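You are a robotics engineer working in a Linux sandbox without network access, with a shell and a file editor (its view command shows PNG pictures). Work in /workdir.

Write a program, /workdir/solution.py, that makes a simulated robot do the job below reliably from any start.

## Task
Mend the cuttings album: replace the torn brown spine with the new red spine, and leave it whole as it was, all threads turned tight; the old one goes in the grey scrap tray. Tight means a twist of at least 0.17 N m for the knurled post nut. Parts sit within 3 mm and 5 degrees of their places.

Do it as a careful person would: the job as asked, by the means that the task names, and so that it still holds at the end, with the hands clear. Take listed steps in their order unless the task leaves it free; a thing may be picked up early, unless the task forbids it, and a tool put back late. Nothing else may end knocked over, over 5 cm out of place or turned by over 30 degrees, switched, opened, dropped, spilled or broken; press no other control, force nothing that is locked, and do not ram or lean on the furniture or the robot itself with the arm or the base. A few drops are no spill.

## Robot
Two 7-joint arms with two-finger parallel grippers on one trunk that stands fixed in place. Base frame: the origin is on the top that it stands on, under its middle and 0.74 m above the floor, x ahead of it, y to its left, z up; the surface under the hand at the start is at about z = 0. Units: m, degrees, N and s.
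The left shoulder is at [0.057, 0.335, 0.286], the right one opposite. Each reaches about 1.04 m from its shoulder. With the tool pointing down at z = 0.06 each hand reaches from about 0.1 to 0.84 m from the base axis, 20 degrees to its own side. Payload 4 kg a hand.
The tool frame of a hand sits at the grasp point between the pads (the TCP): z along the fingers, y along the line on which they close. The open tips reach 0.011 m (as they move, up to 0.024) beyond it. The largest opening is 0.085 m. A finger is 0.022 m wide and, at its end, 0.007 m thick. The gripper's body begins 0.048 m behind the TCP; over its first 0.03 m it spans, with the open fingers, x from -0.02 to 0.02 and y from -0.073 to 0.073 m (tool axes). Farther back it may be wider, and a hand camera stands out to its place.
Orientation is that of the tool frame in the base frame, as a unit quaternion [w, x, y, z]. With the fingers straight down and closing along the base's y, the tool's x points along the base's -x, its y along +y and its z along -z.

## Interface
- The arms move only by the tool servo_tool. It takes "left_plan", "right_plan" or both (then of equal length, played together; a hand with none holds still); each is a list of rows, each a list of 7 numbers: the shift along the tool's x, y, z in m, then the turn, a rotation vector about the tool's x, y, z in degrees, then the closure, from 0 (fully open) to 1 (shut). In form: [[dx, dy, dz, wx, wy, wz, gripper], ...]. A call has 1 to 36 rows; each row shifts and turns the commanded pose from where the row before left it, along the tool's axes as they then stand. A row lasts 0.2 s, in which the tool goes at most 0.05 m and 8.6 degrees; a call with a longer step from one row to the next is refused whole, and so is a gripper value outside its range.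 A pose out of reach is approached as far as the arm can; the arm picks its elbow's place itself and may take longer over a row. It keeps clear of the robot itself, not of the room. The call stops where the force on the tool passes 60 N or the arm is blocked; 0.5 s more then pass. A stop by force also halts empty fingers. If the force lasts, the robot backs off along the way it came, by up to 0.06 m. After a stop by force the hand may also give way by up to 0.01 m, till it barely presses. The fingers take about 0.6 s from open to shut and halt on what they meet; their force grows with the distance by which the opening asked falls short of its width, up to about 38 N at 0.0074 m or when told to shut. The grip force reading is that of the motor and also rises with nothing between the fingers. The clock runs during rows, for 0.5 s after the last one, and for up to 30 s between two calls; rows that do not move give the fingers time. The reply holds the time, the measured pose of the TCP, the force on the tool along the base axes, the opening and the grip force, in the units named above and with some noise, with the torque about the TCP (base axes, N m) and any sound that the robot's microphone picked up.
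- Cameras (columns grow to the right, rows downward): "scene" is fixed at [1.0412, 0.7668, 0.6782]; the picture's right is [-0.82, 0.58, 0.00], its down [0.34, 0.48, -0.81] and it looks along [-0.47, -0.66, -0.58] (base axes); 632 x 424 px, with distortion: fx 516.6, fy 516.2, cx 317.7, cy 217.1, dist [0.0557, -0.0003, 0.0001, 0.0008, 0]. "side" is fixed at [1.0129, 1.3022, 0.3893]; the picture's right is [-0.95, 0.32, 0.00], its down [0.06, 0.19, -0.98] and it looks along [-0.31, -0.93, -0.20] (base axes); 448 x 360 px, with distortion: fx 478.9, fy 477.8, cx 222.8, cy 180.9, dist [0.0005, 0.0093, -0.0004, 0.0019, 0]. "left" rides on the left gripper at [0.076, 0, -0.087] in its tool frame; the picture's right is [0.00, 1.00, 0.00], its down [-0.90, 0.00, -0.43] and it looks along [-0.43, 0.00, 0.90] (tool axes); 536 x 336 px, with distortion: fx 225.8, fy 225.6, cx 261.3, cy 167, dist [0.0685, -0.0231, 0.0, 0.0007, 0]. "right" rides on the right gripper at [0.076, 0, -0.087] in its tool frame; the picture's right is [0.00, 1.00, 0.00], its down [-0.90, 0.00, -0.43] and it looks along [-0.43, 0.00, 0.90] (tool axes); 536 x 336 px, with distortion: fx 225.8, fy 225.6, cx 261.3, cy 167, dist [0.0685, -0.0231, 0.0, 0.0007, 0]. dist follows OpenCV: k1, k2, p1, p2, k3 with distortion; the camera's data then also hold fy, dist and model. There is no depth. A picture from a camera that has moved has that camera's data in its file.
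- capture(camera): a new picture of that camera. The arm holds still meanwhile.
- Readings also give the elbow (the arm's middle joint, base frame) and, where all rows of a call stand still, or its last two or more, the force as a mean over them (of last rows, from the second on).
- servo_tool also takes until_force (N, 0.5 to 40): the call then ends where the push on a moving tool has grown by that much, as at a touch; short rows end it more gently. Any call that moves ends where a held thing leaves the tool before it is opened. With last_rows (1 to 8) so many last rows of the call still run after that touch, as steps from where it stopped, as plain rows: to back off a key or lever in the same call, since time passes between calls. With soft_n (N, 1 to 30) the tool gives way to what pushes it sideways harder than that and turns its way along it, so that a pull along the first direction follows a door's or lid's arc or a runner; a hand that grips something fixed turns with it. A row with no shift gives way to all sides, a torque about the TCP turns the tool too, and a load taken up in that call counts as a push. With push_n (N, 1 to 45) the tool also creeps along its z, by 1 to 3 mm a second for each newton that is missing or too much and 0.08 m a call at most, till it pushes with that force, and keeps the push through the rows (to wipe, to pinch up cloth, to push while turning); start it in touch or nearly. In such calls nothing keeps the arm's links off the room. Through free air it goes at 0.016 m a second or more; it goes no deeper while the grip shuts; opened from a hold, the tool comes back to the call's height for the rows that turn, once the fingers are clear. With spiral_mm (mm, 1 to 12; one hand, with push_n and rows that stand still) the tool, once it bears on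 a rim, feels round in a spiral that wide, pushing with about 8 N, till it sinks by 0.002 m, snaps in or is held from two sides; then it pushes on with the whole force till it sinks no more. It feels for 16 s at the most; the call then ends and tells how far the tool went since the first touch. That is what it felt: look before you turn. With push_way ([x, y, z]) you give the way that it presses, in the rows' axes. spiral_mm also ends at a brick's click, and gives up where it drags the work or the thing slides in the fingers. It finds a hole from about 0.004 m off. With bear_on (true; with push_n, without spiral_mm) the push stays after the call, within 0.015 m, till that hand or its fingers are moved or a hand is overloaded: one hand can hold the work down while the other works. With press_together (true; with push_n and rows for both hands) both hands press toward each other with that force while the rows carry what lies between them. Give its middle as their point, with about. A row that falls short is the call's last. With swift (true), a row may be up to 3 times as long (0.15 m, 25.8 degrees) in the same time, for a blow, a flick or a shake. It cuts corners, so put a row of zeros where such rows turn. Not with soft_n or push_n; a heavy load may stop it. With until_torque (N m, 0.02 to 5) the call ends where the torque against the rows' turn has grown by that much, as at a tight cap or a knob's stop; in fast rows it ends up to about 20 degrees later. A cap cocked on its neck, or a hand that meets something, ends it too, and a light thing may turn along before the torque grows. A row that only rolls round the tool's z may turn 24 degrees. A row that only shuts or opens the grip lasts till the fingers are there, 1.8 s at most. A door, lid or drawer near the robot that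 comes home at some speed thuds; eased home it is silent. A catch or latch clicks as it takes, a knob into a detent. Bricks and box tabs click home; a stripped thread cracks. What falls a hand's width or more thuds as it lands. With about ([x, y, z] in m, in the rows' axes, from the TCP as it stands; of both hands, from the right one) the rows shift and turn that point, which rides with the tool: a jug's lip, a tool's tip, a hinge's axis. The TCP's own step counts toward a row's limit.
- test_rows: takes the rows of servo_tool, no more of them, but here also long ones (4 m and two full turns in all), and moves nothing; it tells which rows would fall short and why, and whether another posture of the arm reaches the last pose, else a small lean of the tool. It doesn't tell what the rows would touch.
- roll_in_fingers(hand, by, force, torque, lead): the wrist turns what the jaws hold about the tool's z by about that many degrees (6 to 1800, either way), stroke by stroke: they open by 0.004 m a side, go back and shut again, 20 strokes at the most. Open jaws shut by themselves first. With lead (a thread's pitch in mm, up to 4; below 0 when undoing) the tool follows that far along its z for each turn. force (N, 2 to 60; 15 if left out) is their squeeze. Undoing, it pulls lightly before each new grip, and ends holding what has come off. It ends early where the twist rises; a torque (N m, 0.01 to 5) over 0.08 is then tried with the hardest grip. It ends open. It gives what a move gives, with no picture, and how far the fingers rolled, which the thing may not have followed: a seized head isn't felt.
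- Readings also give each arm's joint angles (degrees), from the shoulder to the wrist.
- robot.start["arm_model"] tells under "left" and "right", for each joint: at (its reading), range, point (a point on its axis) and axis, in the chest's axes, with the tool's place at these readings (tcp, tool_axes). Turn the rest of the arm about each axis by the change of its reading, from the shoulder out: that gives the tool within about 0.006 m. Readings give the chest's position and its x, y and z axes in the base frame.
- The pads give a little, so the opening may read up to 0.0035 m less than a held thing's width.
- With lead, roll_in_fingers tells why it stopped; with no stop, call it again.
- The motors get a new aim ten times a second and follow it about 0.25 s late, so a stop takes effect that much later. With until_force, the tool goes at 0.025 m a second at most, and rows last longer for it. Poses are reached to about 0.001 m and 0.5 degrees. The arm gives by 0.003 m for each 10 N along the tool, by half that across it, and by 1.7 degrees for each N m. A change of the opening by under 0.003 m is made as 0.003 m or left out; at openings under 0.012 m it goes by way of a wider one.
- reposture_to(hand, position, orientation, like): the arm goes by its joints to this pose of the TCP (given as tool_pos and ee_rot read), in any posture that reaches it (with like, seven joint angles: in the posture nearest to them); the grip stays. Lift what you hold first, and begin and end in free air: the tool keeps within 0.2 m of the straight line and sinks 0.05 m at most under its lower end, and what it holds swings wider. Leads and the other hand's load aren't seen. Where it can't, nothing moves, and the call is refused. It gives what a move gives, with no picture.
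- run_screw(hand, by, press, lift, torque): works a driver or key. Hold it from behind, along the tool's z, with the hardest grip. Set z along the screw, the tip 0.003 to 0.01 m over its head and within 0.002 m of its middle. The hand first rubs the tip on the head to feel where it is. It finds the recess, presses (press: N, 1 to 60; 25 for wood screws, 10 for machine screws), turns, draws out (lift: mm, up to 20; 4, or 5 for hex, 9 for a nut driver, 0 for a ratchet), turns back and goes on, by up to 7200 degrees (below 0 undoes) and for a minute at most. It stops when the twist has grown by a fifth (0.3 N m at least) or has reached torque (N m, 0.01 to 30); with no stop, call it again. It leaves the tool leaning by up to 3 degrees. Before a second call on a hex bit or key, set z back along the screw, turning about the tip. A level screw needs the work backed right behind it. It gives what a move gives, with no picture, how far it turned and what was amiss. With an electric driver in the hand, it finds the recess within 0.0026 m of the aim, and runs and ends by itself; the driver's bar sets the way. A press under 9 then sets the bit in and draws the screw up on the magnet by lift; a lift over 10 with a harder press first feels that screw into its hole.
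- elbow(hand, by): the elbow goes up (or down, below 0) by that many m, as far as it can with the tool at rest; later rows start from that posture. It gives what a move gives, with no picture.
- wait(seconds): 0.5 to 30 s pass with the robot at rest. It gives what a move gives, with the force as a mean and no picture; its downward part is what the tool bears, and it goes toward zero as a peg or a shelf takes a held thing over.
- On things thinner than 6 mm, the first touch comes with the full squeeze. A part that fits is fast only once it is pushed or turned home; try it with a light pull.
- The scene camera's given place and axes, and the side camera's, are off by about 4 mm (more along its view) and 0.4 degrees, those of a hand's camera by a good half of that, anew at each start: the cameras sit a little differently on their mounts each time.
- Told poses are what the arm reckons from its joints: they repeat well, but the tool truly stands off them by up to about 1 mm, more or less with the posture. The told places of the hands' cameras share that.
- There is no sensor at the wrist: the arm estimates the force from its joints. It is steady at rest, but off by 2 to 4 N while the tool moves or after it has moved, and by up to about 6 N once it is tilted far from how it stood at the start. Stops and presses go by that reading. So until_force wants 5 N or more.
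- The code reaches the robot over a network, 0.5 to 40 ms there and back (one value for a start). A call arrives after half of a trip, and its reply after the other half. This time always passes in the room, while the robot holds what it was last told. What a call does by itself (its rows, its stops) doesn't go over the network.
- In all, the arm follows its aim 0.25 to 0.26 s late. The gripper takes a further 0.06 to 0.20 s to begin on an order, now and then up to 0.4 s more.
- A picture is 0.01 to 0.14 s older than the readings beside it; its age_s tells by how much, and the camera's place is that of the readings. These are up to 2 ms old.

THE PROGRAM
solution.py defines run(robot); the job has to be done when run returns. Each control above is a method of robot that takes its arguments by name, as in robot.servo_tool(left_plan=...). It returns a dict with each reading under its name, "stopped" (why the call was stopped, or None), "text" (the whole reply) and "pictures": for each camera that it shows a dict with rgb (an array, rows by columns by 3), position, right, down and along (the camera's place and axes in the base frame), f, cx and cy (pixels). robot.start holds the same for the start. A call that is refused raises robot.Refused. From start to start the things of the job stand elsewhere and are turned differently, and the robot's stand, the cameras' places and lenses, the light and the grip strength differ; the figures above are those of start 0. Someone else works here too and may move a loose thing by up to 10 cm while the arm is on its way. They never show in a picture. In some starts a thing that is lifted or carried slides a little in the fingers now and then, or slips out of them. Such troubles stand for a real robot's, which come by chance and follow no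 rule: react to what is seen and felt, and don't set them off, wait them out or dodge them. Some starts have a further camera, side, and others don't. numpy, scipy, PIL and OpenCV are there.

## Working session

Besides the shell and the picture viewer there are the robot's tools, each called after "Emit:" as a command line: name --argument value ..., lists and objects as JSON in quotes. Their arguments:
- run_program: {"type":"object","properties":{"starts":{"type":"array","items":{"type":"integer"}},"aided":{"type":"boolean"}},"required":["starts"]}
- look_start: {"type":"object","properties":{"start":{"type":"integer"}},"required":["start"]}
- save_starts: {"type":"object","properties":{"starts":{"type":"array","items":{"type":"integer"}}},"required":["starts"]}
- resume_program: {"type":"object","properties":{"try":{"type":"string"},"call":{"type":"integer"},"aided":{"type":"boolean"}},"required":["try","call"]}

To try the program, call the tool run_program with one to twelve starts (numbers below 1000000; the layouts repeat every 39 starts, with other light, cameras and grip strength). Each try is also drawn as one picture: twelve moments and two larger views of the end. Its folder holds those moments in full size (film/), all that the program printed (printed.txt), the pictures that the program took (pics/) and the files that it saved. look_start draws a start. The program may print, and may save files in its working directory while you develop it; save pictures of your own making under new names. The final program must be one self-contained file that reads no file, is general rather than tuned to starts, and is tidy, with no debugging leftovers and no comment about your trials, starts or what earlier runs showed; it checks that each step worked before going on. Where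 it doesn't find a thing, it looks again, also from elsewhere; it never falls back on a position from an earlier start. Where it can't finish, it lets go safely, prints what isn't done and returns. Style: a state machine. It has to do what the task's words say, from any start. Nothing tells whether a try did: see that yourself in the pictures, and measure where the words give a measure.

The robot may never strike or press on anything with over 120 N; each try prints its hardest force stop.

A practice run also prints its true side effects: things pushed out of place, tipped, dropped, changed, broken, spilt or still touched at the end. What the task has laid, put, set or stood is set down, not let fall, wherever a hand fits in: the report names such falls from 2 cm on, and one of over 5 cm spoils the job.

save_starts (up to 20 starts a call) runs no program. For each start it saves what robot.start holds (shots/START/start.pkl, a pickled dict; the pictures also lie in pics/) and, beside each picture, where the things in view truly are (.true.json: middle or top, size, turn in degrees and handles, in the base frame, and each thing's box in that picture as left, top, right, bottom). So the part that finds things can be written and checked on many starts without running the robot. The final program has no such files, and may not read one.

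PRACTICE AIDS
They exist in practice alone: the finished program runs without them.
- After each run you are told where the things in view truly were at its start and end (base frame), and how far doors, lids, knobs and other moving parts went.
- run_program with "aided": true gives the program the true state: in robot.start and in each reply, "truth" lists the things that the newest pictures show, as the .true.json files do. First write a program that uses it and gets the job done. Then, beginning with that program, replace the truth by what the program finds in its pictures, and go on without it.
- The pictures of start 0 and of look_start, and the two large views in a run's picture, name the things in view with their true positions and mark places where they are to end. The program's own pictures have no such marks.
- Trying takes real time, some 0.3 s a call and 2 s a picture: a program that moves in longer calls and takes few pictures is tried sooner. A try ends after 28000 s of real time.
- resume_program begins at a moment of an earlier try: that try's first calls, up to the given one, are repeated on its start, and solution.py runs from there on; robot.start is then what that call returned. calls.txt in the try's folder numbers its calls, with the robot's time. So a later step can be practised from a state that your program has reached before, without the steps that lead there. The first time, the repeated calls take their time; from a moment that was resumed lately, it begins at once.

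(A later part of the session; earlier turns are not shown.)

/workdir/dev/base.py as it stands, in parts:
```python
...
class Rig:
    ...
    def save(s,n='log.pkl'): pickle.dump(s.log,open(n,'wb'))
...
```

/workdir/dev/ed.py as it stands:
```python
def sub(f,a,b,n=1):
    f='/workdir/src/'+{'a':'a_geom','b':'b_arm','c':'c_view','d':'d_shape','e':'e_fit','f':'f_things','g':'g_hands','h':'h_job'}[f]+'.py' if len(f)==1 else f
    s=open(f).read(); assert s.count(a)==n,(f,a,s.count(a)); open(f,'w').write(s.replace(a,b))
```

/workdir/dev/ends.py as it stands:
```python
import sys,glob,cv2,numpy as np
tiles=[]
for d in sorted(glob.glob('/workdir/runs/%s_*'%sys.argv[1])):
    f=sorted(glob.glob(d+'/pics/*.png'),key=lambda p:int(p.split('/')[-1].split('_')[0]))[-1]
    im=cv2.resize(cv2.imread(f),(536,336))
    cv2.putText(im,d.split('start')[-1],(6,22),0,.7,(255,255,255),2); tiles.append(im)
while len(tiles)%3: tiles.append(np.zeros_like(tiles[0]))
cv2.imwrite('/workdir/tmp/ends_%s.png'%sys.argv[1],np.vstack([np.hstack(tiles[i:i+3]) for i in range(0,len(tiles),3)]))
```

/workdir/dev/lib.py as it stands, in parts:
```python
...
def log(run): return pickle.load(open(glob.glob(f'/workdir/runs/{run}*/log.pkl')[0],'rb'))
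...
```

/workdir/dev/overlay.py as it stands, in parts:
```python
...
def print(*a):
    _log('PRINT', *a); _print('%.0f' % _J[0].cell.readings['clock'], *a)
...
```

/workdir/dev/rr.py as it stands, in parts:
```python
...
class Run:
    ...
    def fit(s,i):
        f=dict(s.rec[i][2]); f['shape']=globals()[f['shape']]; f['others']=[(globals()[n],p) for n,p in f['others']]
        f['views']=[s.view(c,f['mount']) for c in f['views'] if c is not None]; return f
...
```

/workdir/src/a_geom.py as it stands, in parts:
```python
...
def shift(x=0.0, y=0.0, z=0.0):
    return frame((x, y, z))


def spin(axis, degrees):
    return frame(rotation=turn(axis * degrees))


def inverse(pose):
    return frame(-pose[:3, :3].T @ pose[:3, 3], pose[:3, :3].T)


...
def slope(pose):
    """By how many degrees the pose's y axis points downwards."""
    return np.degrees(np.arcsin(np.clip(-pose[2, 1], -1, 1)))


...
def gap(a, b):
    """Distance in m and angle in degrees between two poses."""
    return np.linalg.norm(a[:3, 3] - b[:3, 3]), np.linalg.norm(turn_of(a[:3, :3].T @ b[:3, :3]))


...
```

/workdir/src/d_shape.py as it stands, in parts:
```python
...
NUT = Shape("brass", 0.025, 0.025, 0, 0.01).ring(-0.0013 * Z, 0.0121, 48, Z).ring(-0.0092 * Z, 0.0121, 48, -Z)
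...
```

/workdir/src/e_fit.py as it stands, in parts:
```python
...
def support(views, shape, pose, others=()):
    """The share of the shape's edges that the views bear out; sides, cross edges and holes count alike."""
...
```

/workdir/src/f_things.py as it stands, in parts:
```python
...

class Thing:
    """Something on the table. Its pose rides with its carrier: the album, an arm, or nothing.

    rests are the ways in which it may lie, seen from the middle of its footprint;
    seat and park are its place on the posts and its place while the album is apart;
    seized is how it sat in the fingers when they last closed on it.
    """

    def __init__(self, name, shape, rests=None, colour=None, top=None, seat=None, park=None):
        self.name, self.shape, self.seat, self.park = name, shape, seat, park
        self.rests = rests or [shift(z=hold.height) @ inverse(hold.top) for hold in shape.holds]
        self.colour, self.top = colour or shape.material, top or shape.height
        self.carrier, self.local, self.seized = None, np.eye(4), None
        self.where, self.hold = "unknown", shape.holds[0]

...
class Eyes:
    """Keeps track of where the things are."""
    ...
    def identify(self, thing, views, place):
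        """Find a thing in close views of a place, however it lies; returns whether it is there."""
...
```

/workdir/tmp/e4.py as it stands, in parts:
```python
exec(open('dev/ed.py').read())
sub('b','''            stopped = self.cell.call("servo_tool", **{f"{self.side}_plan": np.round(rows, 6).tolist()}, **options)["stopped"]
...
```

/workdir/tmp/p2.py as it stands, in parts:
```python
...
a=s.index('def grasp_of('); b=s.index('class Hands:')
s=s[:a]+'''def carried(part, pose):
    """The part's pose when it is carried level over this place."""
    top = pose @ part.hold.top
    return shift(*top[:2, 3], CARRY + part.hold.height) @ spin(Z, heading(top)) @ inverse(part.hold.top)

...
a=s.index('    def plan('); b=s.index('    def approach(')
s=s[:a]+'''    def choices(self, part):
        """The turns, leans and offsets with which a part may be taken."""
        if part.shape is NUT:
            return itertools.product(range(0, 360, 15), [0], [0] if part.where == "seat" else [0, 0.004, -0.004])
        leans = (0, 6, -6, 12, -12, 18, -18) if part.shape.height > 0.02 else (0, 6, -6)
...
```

View /workdir/tmp/o.png

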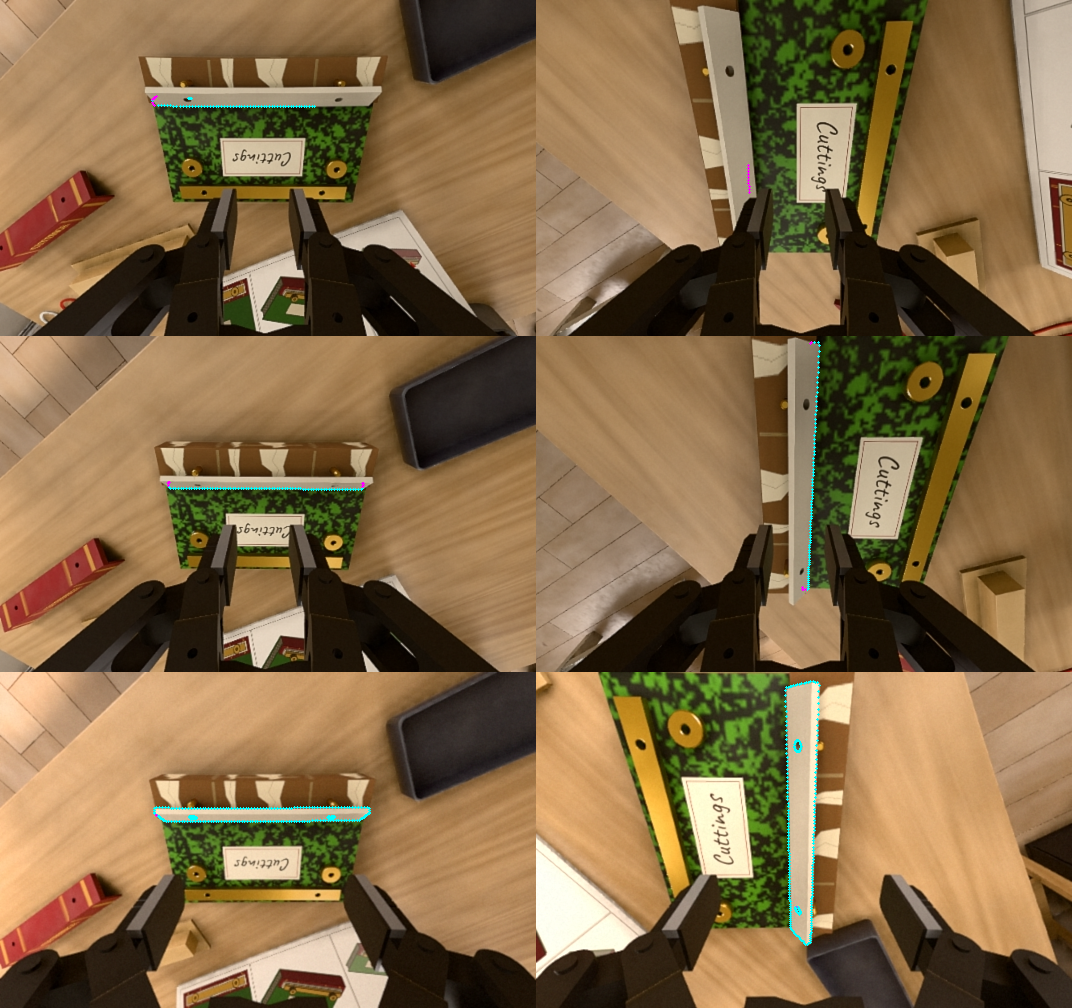

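```bash
cd /workdir && cp -r src bak/src_run056 && cat > tmp/e1.py <<'E'
exec(open('dev/ed.py').read())
sub('f', '''        self.rests = rests or [shift(z=hold.height) @ inverse(hold.top) for hold in shape.holds]
''', '''        self.rests = rests or [resting(shape, roll) for roll in ([0] if shape is NUT else (0, 90, -90, 45, -45))]
''')
sub('f', '''

class Thing:''', '''

def resting(shape, roll):
    """A flat part on the table, rolled by so many degrees onto an edge."""
    rolled = spin(X, roll)
    return shift(z=np.abs(rolled[2, 1:3]) @ (shape.width, shape.thickness) / 2) @ rolled @ shift(*-shape.centre)


class Thing:''')
E
python tmp/e1.py; awk 'length>120{print FILENAME": "FNR}' src/*.py; cat dev/v1.py | head -8; cat > tmp/t10.py <<'E'
exec(open('/workdir/dev/rr.py').read())
import sys,re,time
from multiprocessing import Pool
def job(d):
    name=os.path.basename(d); out=[]
    try: R=Run(name)
    except Exception: return out
    L=open(d+'/log.txt',errors='replace').read().split('\n')
    for l in L:
        m=re.match(r' *\S+ #(\d+) +identify (packing strip|clamp bar) (\w+) \w+ (\S+) (\S+) (\S+) y(\S+) p(\S+) r(\S+)',l)
        if not m: continue
        c=int(m[1]); sh='STRIP' if 'strip' in m[2] else 'BAR'
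        ids=[i for i,(k,cc,f) in enumerate(R.rec) if k=='fit' and cc==c and f['shape']==sh and len(f['views'])==2]
        if not ids: continue
        f=R.fit(ids[0]); res=[]
        for n in (3,5):
            e=Eyes(None); t=e.strip if sh=='STRIP' else e.bar; t.rests=t.rests[:n]
            pool=[o for o in (e.album,e.tray,*e.parts) if o is not t]
            for o in pool: o.where='unknown'
            for shape,pose in f['others']:
                o=next(o for o in pool if o.shape is shape and o.where=='unknown'); o.carrier=None; o.local=pose; o.where='loose'
            tool=f['views'][1].tool; t.where='lost'; t.carrier=None
            place=shift(*(tool[:2,3]),0)@spin(Z,float(m[7]))
            t0=time.process_time(); ok=e.identify(t,f['views'],place)
            s=support(f['views'],t.shape,t.pose,f['others']) if ok else 0
            res.append((ok,s,t.pose,time.process_time()-t0))
        same=res[0][0]==res[1][0] and (not res[0][0] or gap(res[0][2],res[1][2])[0]<.002 and abs(slope(res[0][2])-slope(res[1][2]))<6)
        out.append((same,f'{name} #{c} {sh} '+' | '.join('%d %.2f %s r%.0f %.0fs'%(ok,s,np.round(p[:3,3]*1e3),slope(p),dt) if ok else 'none %.0fs'%dt for ok,s,p,dt in res)))
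    return out
with Pool(6) as p:
    A=sum(p.map(job,sorted(glob.glob('runs/05[56]*_start*')+glob.glob('runs/04[13]*_start*')+glob.glob('runs/052_start2051')),1),[])
print(len(A),'same',sum(a[0] for a in A))
for s,l in A:
    if not s or 'none' in l: print(l)
E
OMP_NUM_THREADS=1 timeout 570 python tmp/t10.py
```

```text
exec(open('/workdir/dev/lib.py').read())
def tool_of(p):
    r=p['read']; s=p['cam']; w,x,y,z=r[s+'_ee_rot']; return frame(r[s+'_tool_pos'],Rotation.from_quat([x,y,z,w]).as_matrix()),r[s+'_grip_width']
def view(p,mount=np.eye(4)):
    v=View(p,mount)
    if p.get('cam') in('left','right'): T,w=tool_of(p); v.hide(T,finger_hulls(w))
    return v
COL=dict(cover=(0,90,0),green=(0,255,0),pale=(255,255,255),grey=(0,0,255),brass=(255,220,0),brown=(150,70,20),red=(255,0,0))
124 same 117
052_start2051 #502 STRIP none 5s | none 8s
052_start2051 #526 STRIP none 6s | none 9s
052_start2051 #534 STRIP none 5s | none 8s
052_start2051 #542 STRIP none 5s | none 8s
052_start2051 #571 STRIP none 5s | none 7s
052_start2051 #587 STRIP none 5s | none 8s
052_start2051 #594 STRIP none 5s | none 8s
052_start2051 #602 STRIP none 4s | 1 0.64 [42. 19. 31.] r46 6s
056_start3005 #302 STRIP none 5s | 1 0.99 [569.  87.  53.] r51 2s
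056_start3005 #348 STRIP 1 0.64 [526. 179.  46.] r-87 5s | 1 0.94 [569.  87.  54.] r52 3s
056_start3005 #395 STRIP none 7s | 1 1.00 [568.  87.  53.] r51 3s
056_start3005 #415 STRIP 1 0.63 [524. 180.  48.] r-77 6s | 1 0.93 [569.  87.  55.] r52 3s
056_start3005 #482 STRIP none 6s | 1 0.99 [568.  87.  53.] r51 2s
056_start3025 #232 BAR 1 0.76 [319. 112.  42.] r87 6s | 1 0.78 [319. 112.  41.] r78 8s
```

```bash
cd /workdir && grep -a -v '   fit' runs/056_start3008/log.txt | grep -a -B5 -A4 'identify .* False' | cut -c1-130; echo; grep -a -v '   fit' runs/056_start3014/log.txt | grep -a -B4 -A6 'lowered False' | cut -c1-130; echo; grep -a -v '   fit' runs/056_start3025/log.txt | awk '$1>590 && $1<760' | grep -a -v servo | cut -c1-120 | head -40
```

```text
 664.6 #274   DROP brown spine in album frame -251.1 -80.0 106.4 y24.0 p0.0 r0.4
 666.2 #276 PRINT Trouble while putting the brown spine in the tray: the brown spine slipped out of the fingers.
 666.2 #276 RECOVER
 666.2 #276   release brown spine lost
 679.3 #288   identify album True loose 531.5 160.8 0.0 y73.9 p0.0 r0.0 cpu6
 696.3 #301   identify brown spine False lost 538.7 -102.9 106.5 y97.9 p0.2 r0.4 cpu23
 741.9 #325   identify brown spine True loose 441.5 -90.8 4.4 y94.7 p1.9 r-176.0 cpu45
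 776.5 #336   identify brown spine True loose 442.6 -91.1 -0.6 y94.4 p-0.1 r-179.6 cpu46
 776.5 #336 SCRAP_OLD
 787.8 #346   identify scrap tray True loose 534.7 -129.4 0.0 y-82.6 p0.0 r0.0 cpu47

 903.0 #449   held red spine True 0.1 2.4 -14.7 y0.2 p0.1 r0.0 w43.7
 906.1 #454   held red spine True 0.1 2.5 -14.7 y0.3 p0.1 r0.1 w43.7
 910.9 #459    servo l  stopped in row 6 (left hand): the force on the tool changed by as much z81.9 w43.7 F [-1.6, 1.2, -0.5] J3,
 913.1 #460    servo l  stopped in row 9 (left hand): the force on the tool changed by as much z74.6 w43.7 F [-2.6, 2.6, 0.5] J3,7
 913.1 #460   lowered False 0.1 -0.0 19.9 y0.1 p-0.4 r0.4
 919.3 #467   held red spine True 0.1 2.4 -14.7 y0.2 p-0.0 r0.0 w43.7
 927.0 #472    servo l  stopped in row 20 (left hand): the force on the tool changed by as muc z54.9 w43.7 F [-0.4, 2.1, 0.8] J3,7
 927.0 #472   lowered True 0.2 -0.0 0.1 y0.1 p-0.1 r-0.2
 927.0 #472   release red spine seat
 929.4 #475 FIT_STRIP
 929.4 #475   plan packing strip left (0, 0, 0, 0)

 594.2 #207   held clamp bar True 0.4 0.2 -17.1 y-0.1 p0.8 r-0.4 w18.0
 596.2 #208   DROP clamp bar in album frame 0.0 130.5 80.4 y0.1 p0.3 r-0.3
 598.0 #210 PRINT Trouble while taking the clamp bar off: the clamp bar slipped out of the fingers.
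 598.0 #210 RECOVER
 598.0 #210   release clamp bar lost
 610.8 #222   identify album True loose 299.6 189.4 0.0 y-165.7 p0.0 r0.0 cpu5
 621.4 #232   identify clamp bar True loose 319.1 111.8 41.8 y-163.8 p-0.0 r-87.0 cpu11
 638.2 #242   identify clamp bar True loose 319.5 112.2 40.3 y-163.7 p-0.0 r-88.9 cpu18
 638.2 #242 LIFT_BAR
 638.2 #242   plan clamp bar right (0, 0, 0, 0)
 655.1 #252   around clamp bar 0.6 -0.3 0.5 y-0.2 p-0.2 r0.4
 656.1 #253 PRINT Trouble while taking the clamp bar off: the clamp bar slipped out of the fingers.
 656.1 #253 RECOVER
 656.1 #253   release clamp bar lost
 668.6 #265   identify album True loose 299.4 189.4 0.0 y-165.6 p0.0 r0.0 cpu19
 679.2 #275   identify clamp bar True loose 319.7 111.1 40.3 y-163.5 p-0.0 r-87.1 cpu27
 679.2 #275 LIFT_BAR
 679.2 #275   plan clamp bar right (0, 0, 0, 0)
 697.1 #285   around clamp bar 0.0 0.9 -0.8 y0.0 p0.3 r-0.2
 702.7 #289   held clamp bar True 0.5 3.8 -24.5 y-0.1 p0.0 r-90.0 w8.0
 702.7 #289 PRINT Trouble while taking the clamp bar off: the clamp bar has to be laid flat first.
 702.7 #289 RECOVER
 707.9 #296   held clamp bar True -11.2 3.4 -24.1 y-0.1 p0.3 r-92.8 w8.0
 712.0 #302   held clamp bar True -23.8 3.6 -24.0 y0.2 p0.2 r-93.3 w8.0
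 717.0 #309   held clamp bar True -24.0 3.7 -24.0 y0.0 p0.1 r-93.3 w8.0
 721.9 #312   lowered True 0.2 -0.8 0.3 y0.4 p0.3 r0.3
 721.9 #312   release clamp bar lost
 736.3 #325   identify album True loose 299.8 189.6 0.0 y-165.6 p0.0 r0.0 cpu33
 750.8 #336   identify clamp bar True loose 309.5 53.9 40.2 y-165.7 p0.0 r0.0 cpu35
 750.8 #336 LIFT_BAR
 750.8 #336   plan clamp bar right (0, 0, 0, 0)
```

```bash
cd /workdir && cp -r src bak/src_final1 && cat src/*.py > solution.py && python3 -m py_compile solution.py && wc -l solution.py && awk 'length>120{print "long: "FNR}' solution.py; grep -n -i 'open(\|pickle\|truth\|TODO\|debug\|start [0-9]\|\brun [0-9]\|time\.' solution.py; python3 -m pyflakes solution.py 2>&1 | head; grep -n 'print(' solution.py
```

```text
1665 solution.py
python3.13: No module named pyflakes
806:    def footprint(self):
1515:                print(f"Trouble while {state.value}: {trouble}.")
1634:        print("The album is mended.")
1657:        print("Not done: " + "; ".join(step.value for step in undone) + ".")
```

Emit:
run_program --starts '[4021,4024,4025,4027,4030,4031,4033,4034,4037,4039,4043,4046]'

```text
start 4021: the program ran to its end; ended at 1287 s after 575 calls; force stops 0; side effects: none; picture: runs/057_start4021/film.png
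truly, at the start (base frame, m): green album block middle [0.493, 0.104, 0.03], turned 75.0 degrees; new red spine middle [0.561, 0.444, 0.004], turned 99.0 degrees; packing strip middle [0.557, 0.087, 0.043], turned 75.0 degrees; brass clamp bar middle [0.557, 0.087, 0.05], turned 75.0 degrees; knurled post nut middle [0.538, 0.014, 0.059], turned 75.0 degrees; knurled post nut middle [0.576, 0.159, 0.059], turned 75.0 degrees; torn brown spine middle [0.558, 0.086, 0.023], turned 75.0 degrees; grey scrap tray top [0.488, -0.246, 0.004], turned 87.0 degrees; grey scrap tray middle [0.488, -0.246, 0.015], turned 87.0 degrees; album leaflet middle [0.236, 0.06, 0.133], turned 81.0 degrees; small yellow t-shirt middle [0.302, -0.403, 0.043], its own corners (two of the hem, then the upper outer ends) [[0.364, -0.415, 0.007], [0.285, -0.428, 0.007], [0.278, -0.335, 0.026], [0.357, -0.46, 0.006]], the middle of its top edge [0.211, -0.349, 0.006], 15% lying open; small linen hamper middle [0.305, -0.402, 0.045], turned 90.0 degrees; spine rest middle [0.469, 0.439, 0.018], turned 85.0 degrees
truly, at the end (base frame, m): green album block middle [0.494, 0.103, 0.03], turned 75.0 degrees; new red spine middle [0.56, 0.085, 0.023], turned 75.0 degrees; packing strip middle [0.558, 0.086, 0.043], turned 75.0 degrees; brass clamp bar middle [0.558, 0.086, 0.05], turned 75.0 degrees; knurled post nut middle [0.538, 0.013, 0.059], turned -31.0 degrees; knurled post nut middle [0.577, 0.158, 0.059], turned -42.0 degrees; torn brown spine middle [0.496, -0.25, 0.008], turned 88.0 degrees; grey scrap tray top [0.488, -0.246, 0.004], turned 87.0 degrees; small yellow t-shirt middle [0.302, -0.403, 0.043], its own corners (two of the hem, then the upper outer ends) [[0.364, -0.415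, 0.007], [0.285, -0.428, 0.007], [0.278, -0.335, 0.026], [0.357, -0.46, 0.006]], the middle of its top edge [0.211, -0.349, 0.006], 15% lying open; small linen hamper middle [0.305, -0.402, 0.045], turned 90.0 degrees; spine rest middle [0.469, 0.439, 0.018], turned 85.0 degrees; red patch plug middle [0.281, 0.583, 0.007], turned 90.0 degrees; red patch lead middle [0.394, 0.599, 0.003]; red patch plug middle [0.281, 0.617, 0.007], turned 90.0 degrees; white patch plug middle [0.281, 0.644, 0.007], turned 90.0 degrees; white patch lead middle [0.394, 0.66, 0.003]
The album is mended.

start 4024: the program ran to its end; ended at 1305 s after 569 calls; force stops 0; side effects: none; picture: runs/057_start4024/film.png
truly, at the start (base frame, m): green album block middle [0.47, 0.052, 0.03], turned 93.0 degrees; new red spine middle [0.565, 0.337, 0.022], turned 75.0 degrees; packing strip middle [0.536, 0.056, 0.043], turned 93.0 degrees; brass clamp bar middle [0.536, 0.056, 0.05], turned 93.0 degrees; knurled post nut middle [0.54, -0.019, 0.059], turned 93.0 degrees; knurled post nut middle [0.531, 0.131, 0.059], turned 93.0 degrees; torn brown spine middle [0.537, 0.056, 0.023], turned 93.0 degrees; grey scrap tray top [0.538, -0.282, 0.004], turned 107.0 degrees; grey scrap tray middle [0.538, -0.282, 0.015], turned 107.0 degrees; spine rest middle [0.504, 0.307, 0.018], turned 100.0 degrees; album leaflet middle [0.186, 0.013, 0.133], turned 91.0 degrees; small yellow t-shirt middle [0.302, -0.503, 0.043], its own corners (two of the hem, then the upper outer ends) [[0.365, -0.515, 0.007], [0.286, -0.527, 0.007], [0.279, -0.435, 0.026], [0.357, -0.56, 0.006]], the middle of its top edge [0.211, -0.449, 0.006], 15% lying open; small linen hamper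 middle [0.305, -0.502, 0.045], turned 90.0 degrees
truly, at the end (base frame, m): green album block middle [0.469, 0.052, 0.03], turned 94.0 degrees; new red spine middle [0.537, 0.057, 0.023], turned 94.0 degrees; packing strip middle [0.535, 0.056, 0.043], turned 94.0 degrees; brass clamp bar middle [0.534, 0.057, 0.05], turned 94.0 degrees; knurled post nut middle [0.54, -0.018, 0.059], turned -6.0 degrees; knurled post nut middle [0.529, 0.132, 0.059], turned -94.0 degrees; torn brown spine middle [0.545, -0.282, 0.008], turned 107.0 degrees; grey scrap tray top [0.538, -0.282, 0.004], turned 107.0 degrees; red patch lead middle [0.394, 0.5, 0.003]; red patch plug middle [0.281, 0.483, 0.007], turned 90.0 degrees; red patch plug middle [0.281, 0.517, 0.007], turned 90.0 degrees; white patch plug middle [0.281, 0.544, 0.007], turned 90.0 degrees; white patch lead middle [0.394, 0.56, 0.003]; white patch plug middle [0.281, 0.578, 0.007], turned 90.0 degrees; small yellow t-shirt middle [0.302, -0.503, 0.043], its own corners (two of the hem, then the upper outer ends) [[0.365, -0.515, 0.007], [0.286, -0.527, 0.007], [0.279, -0.435, 0.026], [0.357, -0.56, 0.006]], the middle of its top edge [0.211, -0.449, 0.006], 15% lying open; small linen hamper middle [0.305, -0.502, 0.045], turned 90.0 degrees
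truly, parts that move: blue mailer right front ear turns from 90 (shut) to 0 (open) degrees: -0 at the start, -0 to -0 on the way, -0 at the end
Trouble while taking the post nuts off: the post nut slipped out of the fingers.
The album is mended.

start 4025: the program ran to its end; ended at 1305 s after 564 calls; force stops 0; side effects: none; picture: runs/057_start4025/film.png
truly, at the start (base frame, m): green album block middle [0.567, 0.009, 0.03], turned 86.0 degrees; new red spine middle [0.516, 0.309, 0.026], turned 93.0 degrees; packing strip middle [0.633, 0.004, 0.043], turned 86.0 degrees; brass clamp bar middle [0.633, 0.004, 0.05], turned 86.0 degrees; knurled post nut middle [0.628, -0.071, 0.059], turned 86.0 degrees; knurled post nut middle [0.639, 0.079, 0.059], turned 86.0 degrees; torn brown spine middle [0.635, 0.004, 0.023], turned 86.0 degrees; grey scrap tray top [0.55, -0.291, 0.004], turned 74.0 degrees; grey scrap tray middle [0.55, -0.291, 0.015], turned 74.0 degrees; album leaflet middle [0.204, 0.056, 0.133], turned 97.0 degrees; spine rest middle [0.514, 0.309, 0.018], turned 93.0 degrees; small yellow t-shirt middle [0.302, -0.503, 0.043], its own corners (two of the hem, then the upper outer ends) [[0.365, -0.515, 0.007], [0.286, -0.527, 0.007], [0.279, -0.435, 0.026], [0.357, -0.56, 0.006]], the middle of its top edge [0.211, -0.449, 0.006], 15% lying open; small linen hamper middle [0.305, -0.502, 0.045], turned 90.0 degrees
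truly, at the end (base frame, m): green album block middle [0.568, 0.008, 0.03], turned 86.0 degrees; new red spine middle [0.636, 0.003, 0.023], turned 86.0 degrees; packing strip middle [0.634, 0.003, 0.043], turned 86.0 degrees; brass clamp bar middle [0.634, 0.004, 0.05], turned 86.0 degrees; knurled post nut middle [0.628, -0.071, 0.059], turned -49.0 degrees; knurled post nut middle [0.639, 0.078, 0.059], turned -26.0 degrees; torn brown spine middle [0.556, -0.293, 0.008], turned 74.0 degrees; grey scrap tray top [0.55, -0.291, 0.004], turned 74.0 degrees; red patch lead middle [0.394, 0.5, 0.003]; red patch plug middle [0.281, 0.483, 0.007], turned 90.0 degrees; red patch plug middle [0.281, 0.517, 0.007], turned 90.0 degrees; white patch plug middle [0.281, 0.544, 0.007], turned 90.0 degrees; white patch lead middle [0.394, 0.56, 0.003]; white patch plug middle [0.281, 0.578, 0.007], turned 90.0 degrees; small yellow t-shirt middle [0.302, -0.503, 0.043], its own corners (two of the hem, then the upper outer ends) [[0.365, -0.515, 0.007], [0.286, -0.527, 0.007], [0.279, -0.435, 0.026], [0.357, -0.56, 0.006]], the middle of its top edge [0.211, -0.449, 0.006], 15% lying open; small linen hamper middle [0.305, -0.502, 0.045], turned 90.0 degrees
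truly, parts that move: blue mailer right front ear turns from 90 (shut) to 0 (open) degrees: -0 at the start, -0 to -0 on the way, -0 at the end
Trouble while taking the post nuts off: the post nut slipped out of the fingers.
The album is mended.

start 4027: the program ran to its end; ended at 1207 s after 497 calls; force stops 0; side effects: none; picture: runs/057_start4027/film.png
truly, at the start (base frame, m): green album block middle [0.472, 0.13, 0.03], turned 77.0 degrees; new red spine middle [0.518, 0.449, 0.024], turned 99.0 degrees; packing strip middle [0.536, 0.115, 0.043], turned 77.0 degrees; brass clamp bar middle [0.536, 0.115, 0.05], turned 77.0 degrees; knurled post nut middle [0.52, 0.042, 0.059], turned 77.0 degrees; knurled post nut middle [0.553, 0.188, 0.059], turned 77.0 degrees; torn brown spine middle [0.538, 0.115, 0.023], turned 77.0 degrees; grey scrap tray top [0.524, -0.187, 0.004], turned 80.0 degrees; grey scrap tray middle [0.524, -0.187, 0.015], turned 80.0 degrees; album leaflet middle [0.223, 0.027, 0.133], turned 88.0 degrees; spine rest middle [0.49, 0.432, 0.018], turned 89.0 degrees; small yellow t-shirt middle [0.302, -0.403, 0.043], its own corners (two of the hem, then the upper outer ends) [[0.365, -0.415, 0.007], [0.286, -0.427, 0.007], [0.279, -0.335, 0.026], [0.357, -0.46, 0.006]], the middle of its top edge [0.211, -0.349, 0.006], 15% lying open; small linen hamper middle [0.305, -0.402, 0.045], turned 90.0 degrees
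truly, at the end (base frame, m): green album block middle [0.471, 0.129, 0.03], turned 77.0 degrees; new red spine middle [0.537, 0.114, 0.023], turned 77.0 degrees; packing strip middle [0.536, 0.114, 0.043], turned 77.0 degrees; brass clamp bar middle [0.536, 0.115, 0.05], turned 77.0 degrees; knurled post nut middle [0.519, 0.041, 0.059], turned -36.0 degrees; knurled post nut middle [0.553, 0.187, 0.059], turned -57.0 degrees; torn brown spine middle [0.528, -0.189, 0.008], turned 80.0 degrees; grey scrap tray top [0.524, -0.187, 0.004], turned 80.0 degrees; small yellow t-shirt middle [0.302, -0.403, 0.043], its own corners (two of the hem, then the upper outer ends) [[0.365, -0.415, 0.007], [0.286, -0.427, 0.007], [0.279, -0.335, 0.026], [0.357, -0.46, 0.006]], the middle of its top edge [0.211, -0.349, 0.006], 15% lying open; small linen hamper middle [0.305, -0.402, 0.045], turned 90.0 degrees; red patch plug middle [0.281, 0.583, 0.007], turned 90.0 degrees; red patch lead middle [0.394, 0.6, 0.003]; spine rest middle [0.489, 0.432, 0.018], turned 89.0 degrees; red patch plug middle [0.281, 0.617, 0.007], turned 90.0 degrees; white patch plug middle [0.281, 0.644, 0.007], turned 90.0 degrees; white patch lead middle [0.394, 0.66, 0.003]
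truly, parts that move: blue mailer front wall turns from 90 (shut) to 0 (open) degrees: 0 at the start, 0 to 0 on the way, 0 at the end; blue mailer left front ear turns from 90 (shut) to 0 (open) degrees: -0 at the start, -0 to -0 on the way, -0 at the end
The album is mended.

start 4030: the program ran to its end; ended at 1233 s after 527 calls; force stops 0; side effects: none; picture: runs/057_start4030/film.png
truly, at the start (base frame, m): green album block middle [0.587, 0.021, 0.03], turned 126.0 degrees; new red spine middle [0.506, 0.388, 0.025], turned -156.0 degrees; packing strip middle [0.641, 0.059, 0.043], turned 126.0 degrees; brass clamp bar middle [0.641, 0.059, 0.05], turned 126.0 degrees; knurled post nut middle [0.684, -0.002, 0.059], turned 126.0 degrees; knurled post nut middle [0.597, 0.12, 0.059], turned 126.0 degrees; torn brown spine middle [0.642, 0.06, 0.023], turned 126.0 degrees; grey scrap tray top [0.535, -0.291, 0.004], turned 94.0 degrees; grey scrap tray middle [0.535, -0.291, 0.015], turned 94.0 degrees; album leaflet middle [0.216, -0.013, 0.133], turned 74.0 degrees; spine rest middle [0.517, 0.31, 0.018], turned 84.0 degrees; small yellow t-shirt middle [0.302, -0.503, 0.043], its own corners (two of the hem, then the upper outer ends) [[0.365, -0.515, 0.007], [0.286, -0.527, 0.007], [0.279, -0.435, 0.026], [0.357, -0.56, 0.006]], the middle of its top edge [0.211, -0.449, 0.006], 15% lying open; small linen hamper middle [0.305, -0.502, 0.045], turned 90.0 degrees
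truly, at the end (base frame, m): green album block middle [0.587, 0.021, 0.03], turned 125.0 degrees; new red spine middle [0.643, 0.06, 0.023], turned 125.0 degrees; packing strip middle [0.641, 0.059, 0.043], turned 125.0 degrees; brass clamp bar middle [0.641, 0.06, 0.05], turned 125.0 degrees; knurled post nut middle [0.684, -0.002, 0.059], turned 5.0 degrees; knurled post nut middle [0.598, 0.121, 0.059], turned 22.0 degrees; torn brown spine middle [0.544, -0.291, 0.008], turned 94.0 degrees; grey scrap tray top [0.535, -0.291, 0.004], turned 94.0 degrees; red patch lead middle [0.394, 0.5, 0.003]; red patch plug middle [0.281, 0.517, 0.007], turned 90.0 degrees; red patch plug middle [0.281, 0.483, 0.007], turned 90.0 degrees; white patch plug middle [0.281, 0.544, 0.007], turned 90.0 degrees; white patch lead middle [0.394, 0.56, 0.003]; white patch plug middle [0.281, 0.578, 0.007], turned 90.0 degrees; small yellow t-shirt middle [0.302, -0.503, 0.043], its own corners (two of the hem, then the upper outer ends) [[0.365, -0.515, 0.007], [0.286, -0.527, 0.007], [0.279, -0.435, 0.026], [0.357, -0.56, 0.006]], the middle of its top edge [0.211, -0.449, 0.006], 15% lying open; album leaflet middle [0.216, -0.013, 0.133], turned 74.0 degrees
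The album is mended.

start 4031: the program ran to its end; ended at 1291 s after 544 calls; force stops 0; side effects: none; picture: runs/057_start4031/film.png
truly, at the start (base frame, m): green album block middle [0.496, -0.093, 0.03], turned 73.0 degrees; new red spine middle [0.565, 0.263, 0.007], turned -97.0 degrees; packing strip middle [0.559, -0.112, 0.043], turned 73.0 degrees; brass clamp bar middle [0.559, -0.112, 0.05], turned 73.0 degrees; knurled post nut middle [0.537, -0.184, 0.059], turned 73.0 degrees; knurled post nut middle [0.581, -0.041, 0.059], turned 73.0 degrees; torn brown spine middle [0.561, -0.113, 0.023], turned 73.0 degrees; grey scrap tray top [0.498, -0.416, 0.004], turned 95.0 degrees; spine rest middle [0.509, 0.197, 0.018], turned 85.0 degrees; album leaflet middle [0.19, 0.01, 0.133], turned 99.0 degrees; grey scrap tray middle [0.498, -0.416, 0.015], turned 95.0 degrees; small yellow t-shirt middle [0.302, -0.603, 0.043], its own corners (two of the hem, then the upper outer ends) [[0.364, -0.615, 0.007], [0.285, -0.628, 0.007], [0.278, -0.535, 0.026], [0.357, -0.66, 0.006]], the middle of its top edge [0.211, -0.549, 0.006], 15% lying open; small linen hamper middle [0.305, -0.602, 0.045], turned 90.0 degrees; red patch lead middle [0.394, 0.399, 0.003]
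truly, at the end (base frame, m): green album block middle [0.495, -0.094, 0.03], turned 73.0 degrees; new red spine middle [0.56, -0.115, 0.023], turned 73.0 degrees; packing strip middle [0.559, -0.113, 0.043], turned 72.0 degrees; brass clamp bar middle [0.558, -0.114, 0.05], turned 72.0 degrees; knurled post nut middle [0.536, -0.185, 0.059], turned -84.0 degrees; knurled post nut middle [0.581, -0.042, 0.059], turned -48.0 degrees; torn brown spine middle [0.505, -0.415, 0.008], turned 94.0 degrees; grey scrap tray top [0.498, -0.416, 0.004], turned 95.0 degrees; white patch lead middle [0.394, 0.46, 0.003]; white patch plug middle [0.281, 0.478, 0.007], turned 90.0 degrees; white patch plug middle [0.281, 0.444, 0.007], turned 90.0 degrees; red patch plug middle [0.281, 0.417, 0.007], turned 90.0 degrees; red patch lead middle [0.394, 0.399, 0.003]; red patch plug middle [0.281, 0.383, 0.007], turned 90.0 degrees; album leaflet middle [0.19, 0.01, 0.133], turned 99.0 degrees; grey scrap tray middle [0.498, -0.416, 0.015], turned 95.0 degrees
truly, parts that move: blue mailer right front ear turns from 90 (shut) to 0 (open) degrees: -0 at the start, -0 to -0 on the way, -0 at the end
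The album is mended.

start 4033: the program ran to its end; ended at 1384 s after 575 calls; force stops 0; side effects: none; picture: runs/057_start4033/film.png
truly, at the start (base frame, m): green album block middle [0.552, 0.1, 0.03], turned 82.0 degrees; new red spine middle [0.576, 0.419, 0.004], turned 81.0 degrees; packing strip middle [0.617, 0.091, 0.043], turned 82.0 degrees; brass clamp bar middle [0.617, 0.091, 0.05], turned 82.0 degrees; knurled post nut middle [0.607, 0.016, 0.059], turned 82.0 degrees; knurled post nut middle [0.627, 0.165, 0.059], turned 82.0 degrees; torn brown spine middle [0.619, 0.09, 0.023], turned 82.0 degrees; grey scrap tray top [0.545, -0.234, 0.004], turned 83.0 degrees; grey scrap tray middle [0.545, -0.234, 0.015], turned 83.0 degrees; album leaflet middle [0.227, 0.013, 0.133], turned 89.0 degrees; small yellow t-shirt middle [0.302, -0.403, 0.043], its own corners (two of the hem, then the upper outer ends) [[0.364, -0.415, 0.007], [0.285, -0.428, 0.007], [0.278, -0.335, 0.026], [0.357, -0.46, 0.006]], the middle of its top edge [0.211, -0.349, 0.006], 15% lying open; small linen hamper middle [0.305, -0.402, 0.045], turned 90.0 degrees; spine rest middle [0.487, 0.426, 0.018], turned 90.0 degrees
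truly, at the end (base frame, m): green album block middle [0.552, 0.098, 0.03], turned 82.0 degrees; new red spine middle [0.62, 0.089, 0.023], turned 82.0 degrees; packing strip middle [0.617, 0.089, 0.043], turned 82.0 degrees; brass clamp bar middle [0.617, 0.089, 0.05], turned 82.0 degrees; knurled post nut middle [0.607, 0.015, 0.059], turned -59.0 degrees; knurled post nut middle [0.628, 0.163, 0.059], turned -36.0 degrees; torn brown spine middle [0.553, -0.235, 0.008], turned 82.0 degrees; grey scrap tray top [0.545, -0.234, 0.004], turned 83.0 degrees; small yellow t-shirt middle [0.302, -0.403, 0.043], its own corners (two of the hem, then the upper outer ends) [[0.364, -0.415, 0.007], [0.285, -0.428, 0.007], [0.278, -0.335, 0.026], [0.357, -0.46, 0.006]], the middle of its top edge [0.211, -0.349, 0.006], 15% lying open; small linen hamper middle [0.305, -0.402, 0.045], turned 90.0 degrees; red patch plug middle [0.281, 0.583, 0.007], turned 90.0 degrees; red patch lead middle [0.394, 0.599, 0.003]; spine rest middle [0.487, 0.426, 0.018], turned 90.0 degrees; red patch plug middle [0.281, 0.617, 0.007], turned 90.0 degrees; white patch plug middle [0.281, 0.644, 0.007], turned 90.0 degrees; white patch lead middle [0.394, 0.66, 0.003]
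The album is mended.

start 4034: the program ran to its end; ended at 1285 s after 553 calls; force stops 0; side effects: none; picture: runs/057_start4034/film.png
truly, at the start (base frame, m): green album block middle [0.534, 0.013, 0.03], turned 63.0 degrees; new red spine middle [0.606, 0.401, 0.004], turned -72.0 degrees; packing strip middle [0.593, -0.016, 0.043], turned 63.0 degrees; brass clamp bar middle [0.593, -0.016, 0.05], turned 63.0 degrees; knurled post nut middle [0.559, -0.083, 0.059], turned 63.0 degrees; knurled post nut middle [0.626, 0.051, 0.059], turned 63.0 degrees; torn brown spine middle [0.594, -0.017, 0.023], turned 63.0 degrees; grey scrap tray top [0.534, -0.309, 0.004], turned 105.0 degrees; grey scrap tray middle [0.534, -0.309, 0.015], turned 105.0 degrees; spine rest middle [0.485, 0.313, 0.018], turned 93.0 degrees; album leaflet middle [0.22, -0.039, 0.133], turned 108.0 degrees; small yellow t-shirt middle [0.302, -0.503, 0.043], its own corners (two of the hem, then the upper outer ends) [[0.365, -0.515, 0.007], [0.286, -0.527, 0.007], [0.279, -0.435, 0.026], [0.357, -0.56, 0.006]], the middle of its top edge [0.211, -0.449, 0.006], 15% lying open; small linen hamper middle [0.305, -0.502, 0.045], turned 90.0 degrees
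truly, at the end (base frame, m): green album block middle [0.532, 0.013, 0.03], turned 64.0 degrees; new red spine middle [0.594, -0.016, 0.023], turned 64.0 degrees; packing strip middle [0.592, -0.016, 0.043], turned 64.0 degrees; brass clamp bar middle [0.592, -0.015, 0.05], turned 64.0 degrees; knurled post nut middle [0.559, -0.083, 0.059], turned 176.0 degrees; knurled post nut middle [0.625, 0.052, 0.059], turned -69.0 degrees; torn brown spine middle [0.543, -0.309, 0.008], turned 105.0 degrees; grey scrap tray top [0.534, -0.309, 0.004], turned 105.0 degrees; red patch lead middle [0.394, 0.5, 0.003]; red patch plug middle [0.281, 0.517, 0.007], turned 90.0 degrees; red patch plug middle [0.281, 0.483, 0.007], turned 90.0 degrees; white patch plug middle [0.281, 0.544, 0.007], turned 90.0 degrees; white patch lead middle [0.394, 0.56, 0.003]; white patch plug middle [0.281, 0.578, 0.007], turned 90.0 degrees; album leaflet middle [0.22, -0.039, 0.133], turned 108.0 degrees; small yellow t-shirt middle [0.302, -0.503, 0.043], its own corners (two of the hem, then the upper outer ends) [[0.365, -0.515, 0.007], [0.286, -0.527, 0.007], [0.279, -0.435, 0.026], [0.357, -0.56, 0.006]], the middle of its top edge [0.211, -0.449, 0.006], 15% lying open
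The album is mended.

start 4037: the program ran to its end; ended at 1226 s after 526 calls; force stops 0; side effects: none; picture: runs/057_start4037/film.png
truly, at the start (base frame, m): green album block middle [0.55, 0.007, 0.03], turned 111.0 degrees; new red spine middle [0.504, 0.305, 0.026], turned 72.0 degrees; packing strip middle [0.611, 0.031, 0.043], turned 111.0 degrees; brass clamp bar middle [0.611, 0.031, 0.05], turned 111.0 degrees; knurled post nut middle [0.639, -0.039, 0.059], turned 111.0 degrees; knurled post nut middle [0.584, 0.101, 0.059], turned 111.0 degrees; torn brown spine middle [0.613, 0.031, 0.023], turned 111.0 degrees; grey scrap tray top [0.557, -0.33, 0.004], turned 93.0 degrees; spine rest middle [0.502, 0.306, 0.018], turned 72.0 degrees; album leaflet middle [0.184, 0.001, 0.133], turned 82.0 degrees; grey scrap tray middle [0.557, -0.33, 0.015], turned 93.0 degrees; small yellow t-shirt middle [0.302, -0.503, 0.043], its own corners (two of the hem, then the upper outer ends) [[0.365, -0.515, 0.007], [0.286, -0.527, 0.007], [0.279, -0.435, 0.026], [0.357, -0.56, 0.006]], the middle of its top edge [0.211, -0.449, 0.006], 15% lying open; small linen hamper middle [0.305, -0.502, 0.045], turned 90.0 degrees
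truly, at the end (base frame, m): green album block middle [0.55, 0.008, 0.03], turned 111.0 degrees; new red spine middle [0.614, 0.032, 0.023], turned 111.0 degrees; packing strip middle [0.612, 0.031, 0.043], turned 111.0 degrees; brass clamp bar middle [0.612, 0.031, 0.05], turned 111.0 degrees; knurled post nut middle [0.639, -0.039, 0.059], turned -28.0 degrees; knurled post nut middle [0.585, 0.101, 0.059], turned -8.0 degrees; torn brown spine middle [0.565, -0.33, 0.008], turned 94.0 degrees; grey scrap tray top [0.557, -0.33, 0.004], turned 93.0 degrees; red patch lead middle [0.394, 0.5, 0.003]; red patch plug middle [0.281, 0.483, 0.007], turned 90.0 degrees; red patch plug middle [0.281, 0.517, 0.007], turned 90.0 degrees; white patch lead middle [0.394, 0.56, 0.003]; small yellow t-shirt middle [0.302, -0.503, 0.043], its own corners (two of the hem, then the upper outer ends) [[0.365, -0.515, 0.007], [0.286, -0.527, 0.007], [0.279, -0.435, 0.026], [0.357, -0.56, 0.006]], the middle of its top edge [0.211, -0.449, 0.006], 15% lying open; small linen hamper middle [0.305, -0.502, 0.045], turned 90.0 degrees; album leaflet middle [0.184, 0.001, 0.133], turned 82.0 degrees; spine rest middle [0.502, 0.306, 0.018], turned 72.0 degrees
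truly, parts that move: blue mailer right front ear turns from 90 (shut) to 0 (open) degrees: -0 at the start, -0 to -0 on the way, -0 at the end
The album is mended.

start 4039: the program ran to its end; ended at 1245 s after 517 calls; force stops 0; side effects: none; picture: runs/057_start4039/film.png
truly, at the start (base frame, m): green album block middle [0.316, 0.125, 0.03], turned -166.0 degrees; new red spine middle [-0.046, 0.223, 0.023], turned -172.0 degrees; packing strip middle [0.3, 0.189, 0.043], turned -166.0 degrees; brass clamp bar middle [0.3, 0.189, 0.05], turned -166.0 degrees; knurled post nut middle [0.372, 0.208, 0.059], turned -166.0 degrees; knurled post nut middle [0.227, 0.171, 0.059], turned -166.0 degrees; torn brown spine middle [0.299, 0.191, 0.023], turned -166.0 degrees; grey scrap tray top [0.676, 0.177, 0.004], turned -179.0 degrees; album leaflet middle [0.406, -0.171, 0.133], turned -165.0 degrees; grey scrap tray middle [0.676, 0.177, 0.015], turned -179.0 degrees
truly, at the end (base frame, m): green album block middle [0.315, 0.126, 0.03], turned -166.0 degrees; new red spine middle [0.297, 0.191, 0.023], turned -166.0 degrees; packing strip middle [0.298, 0.189, 0.043], turned -166.0 degrees; brass clamp bar middle [0.298, 0.19, 0.05], turned -165.0 degrees; knurled post nut middle [0.371, 0.208, 0.059], turned 73.0 degrees; knurled post nut middle [0.226, 0.171, 0.059], turned 61.0 degrees; torn brown spine middle [0.677, 0.188, 0.008], turned -179.0 degrees; grey scrap tray top [0.676, 0.177, 0.004], turned -179.0 degrees; album leaflet middle [0.406, -0.171, 0.133], turned -165.0 degrees
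The album is mended.

start 4043: the program ran to its end; ended at 1222 s after 517 calls; force stops 0; side effects: none; picture: runs/057_start4043/film.png
truly, at the start (base frame, m): green album block middle [0.592, 0.131, 0.03], turned 73.0 degrees; new red spine middle [0.549, 0.492, 0.023], turned 99.0 degrees; packing strip middle [0.655, 0.111, 0.043], turned 73.0 degrees; brass clamp bar middle [0.655, 0.111, 0.05], turned 73.0 degrees; knurled post nut middle [0.632, 0.039, 0.059], turned 73.0 degrees; knurled post nut middle [0.677, 0.183, 0.059], turned 73.0 degrees; torn brown spine middle [0.656, 0.11, 0.023], turned 73.0 degrees; grey scrap tray top [0.535, -0.183, 0.004], turned 102.0 degrees; album leaflet middle [0.262, 0.148, 0.133], turned 93.0 degrees; grey scrap tray middle [0.535, -0.183, 0.015], turned 102.0 degrees; spine rest middle [0.479, 0.451, 0.018], turned 69.0 degrees; small yellow t-shirt middle [0.302, -0.403, 0.043], its own corners (two of the hem, then the upper outer ends) [[0.364, -0.415, 0.007], [0.285, -0.428, 0.007], [0.278, -0.335, 0.026], [0.357, -0.46, 0.006]], the middle of its top edge [0.211, -0.349, 0.006], 15% lying open; small linen hamper middle [0.305, -0.402, 0.045], turned 90.0 degrees
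truly, at the end (base frame, m): green album block middle [0.591, 0.131, 0.03], turned 73.0 degrees; new red spine middle [0.655, 0.11, 0.023], turned 73.0 degrees; packing strip middle [0.654, 0.111, 0.043], turned 73.0 degrees; brass clamp bar middle [0.654, 0.111, 0.05], turned 73.0 degrees; knurled post nut middle [0.631, 0.039, 0.059], turned -49.0 degrees; knurled post nut middle [0.676, 0.183, 0.059], turned -46.0 degrees; torn brown spine middle [0.541, -0.182, 0.008], turned 102.0 degrees; grey scrap tray top [0.535, -0.183, 0.004], turned 102.0 degrees; small yellow t-shirt middle [0.302, -0.403, 0.043], its own corners (two of the hem, then the upper outer ends) [[0.364, -0.415, 0.007], [0.285, -0.428, 0.007], [0.278, -0.335, 0.026], [0.357, -0.46, 0.006]], the middle of its top edge [0.211, -0.349, 0.006], 15% lying open; small linen hamper middle [0.305, -0.402, 0.045], turned 90.0 degrees; red patch plug middle [0.281, 0.583, 0.007], turned 90.0 degrees; spine rest middle [0.479, 0.451, 0.018], turned 69.0 degrees; red patch lead middle [0.394, 0.599, 0.003]; red patch plug middle [0.281, 0.617, 0.007], turned 90.0 degrees; white patch plug middle [0.281, 0.644, 0.007], turned 90.0 degrees; white patch lead middle [0.394, 0.66, 0.003]
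truly, parts that move: blue mailer right front ear turns from 90 (shut) to 0 (open) degrees: -0 at the start, -0 to -0 on the way, -0 at the end; blue mailer front wall turns from 90 (shut) to 0 (open) degrees: 0 at the start, 0 to 0 on the way, 0 at the end
The album is mended.

start 4046: the program ran to its end; ended at 1307 s after 562 calls; force stops 0; side effects: none; picture: runs/057_start4046/film.png
truly, at the start (base frame, m): green album block middle [0.459, 0.019, 0.03], turned 65.0 degrees; new red spine middle [0.535, 0.311, 0.004], turned 74.0 degrees; packing strip middle [0.519, -0.009, 0.043], turned 65.0 degrees; brass clamp bar middle [0.519, -0.009, 0.05], turned 65.0 degrees; knurled post nut middle [0.487, -0.077, 0.059], turned 65.0 degrees; knurled post nut middle [0.55, 0.059, 0.059], turned 65.0 degrees; torn brown spine middle [0.52, -0.01, 0.023], turned 65.0 degrees; grey scrap tray top [0.441, -0.344, 0.004], turned 91.0 degrees; grey scrap tray middle [0.441, -0.344, 0.015], turned 91.0 degrees; album leaflet middle [0.192, 0.049, 0.133], turned 91.0 degrees; spine rest middle [0.414, 0.318, 0.018], turned 98.0 degrees; small yellow t-shirt middle [0.252, -0.503, 0.043], its own corners (two of the hem, then the upper outer ends) [[0.315, -0.515, 0.007], [0.236, -0.528, 0.007], [0.229, -0.435, 0.026], [0.307, -0.56, 0.006]], the middle of its top edge [0.161, -0.449, 0.006], 15% lying open; small linen hamper middle [0.255, -0.502, 0.045], turned 90.0 degrees
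truly, at the end (base frame, m): green album block middle [0.457, 0.019, 0.03], turned 66.0 degrees; new red spine middle [0.518, -0.009, 0.023], turned 66.0 degrees; packing strip middle [0.517, -0.008, 0.043], turned 65.0 degrees; brass clamp bar middle [0.516, -0.009, 0.05], turned 66.0 degrees; knurled post nut middle [0.486, -0.076, 0.059], turned -140.0 degrees; knurled post nut middle [0.548, 0.06, 0.059], turned -69.0 degrees; torn brown spine middle [0.449, -0.344, 0.008], turned 92.0 degrees; grey scrap tray top [0.441, -0.344, 0.004], turned 91.0 degrees; red patch lead middle [0.344, 0.5, 0.003]; white patch lead middle [0.344, 0.56, 0.003]; red patch plug middle [0.231, 0.517, 0.007], turned 90.0 degrees; red patch plug middle [0.231, 0.483, 0.007], turned 90.0 degrees; white patch plug middle [0.231, 0.544, 0.007], turned 90.0 degrees; white patch plug middle [0.231, 0.578, 0.007], turned 90.0 degrees; grey scrap tray middle [0.441, -0.344, 0.015], turned 91.0 degrees; small yellow t-shirt middle [0.252, -0.503, 0.043], its own corners (two of the hem, then the upper outer ends) [[0.315, -0.515, 0.007], [0.236, -0.528, 0.007], [0.229, -0.435, 0.026], [0.307, -0.56, 0.006]], the middle of its top edge [0.161, -0.449, 0.006], 15% lying open
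The album is mended.
```

```bash
cd /workdir; python dev/ends.py 057 && python -c "
from PIL import Image
im=Image.open('tmp/ends_057.png'); im.resize((im.width*3//4,im.height*3//4)).save('tmp/o.png')"; cat src/*.py | cmp - solution.py && echo same; grep roll runs/057_start4034/calls.txt | tail -4 | cut -c1-200
```

```text
same
498 1080.2 s roll_in_fingers
503 1143.7 s roll_in_fingers
508 1218.4 s roll_in_fingers
513 1244.1 s roll_in_fingers
```

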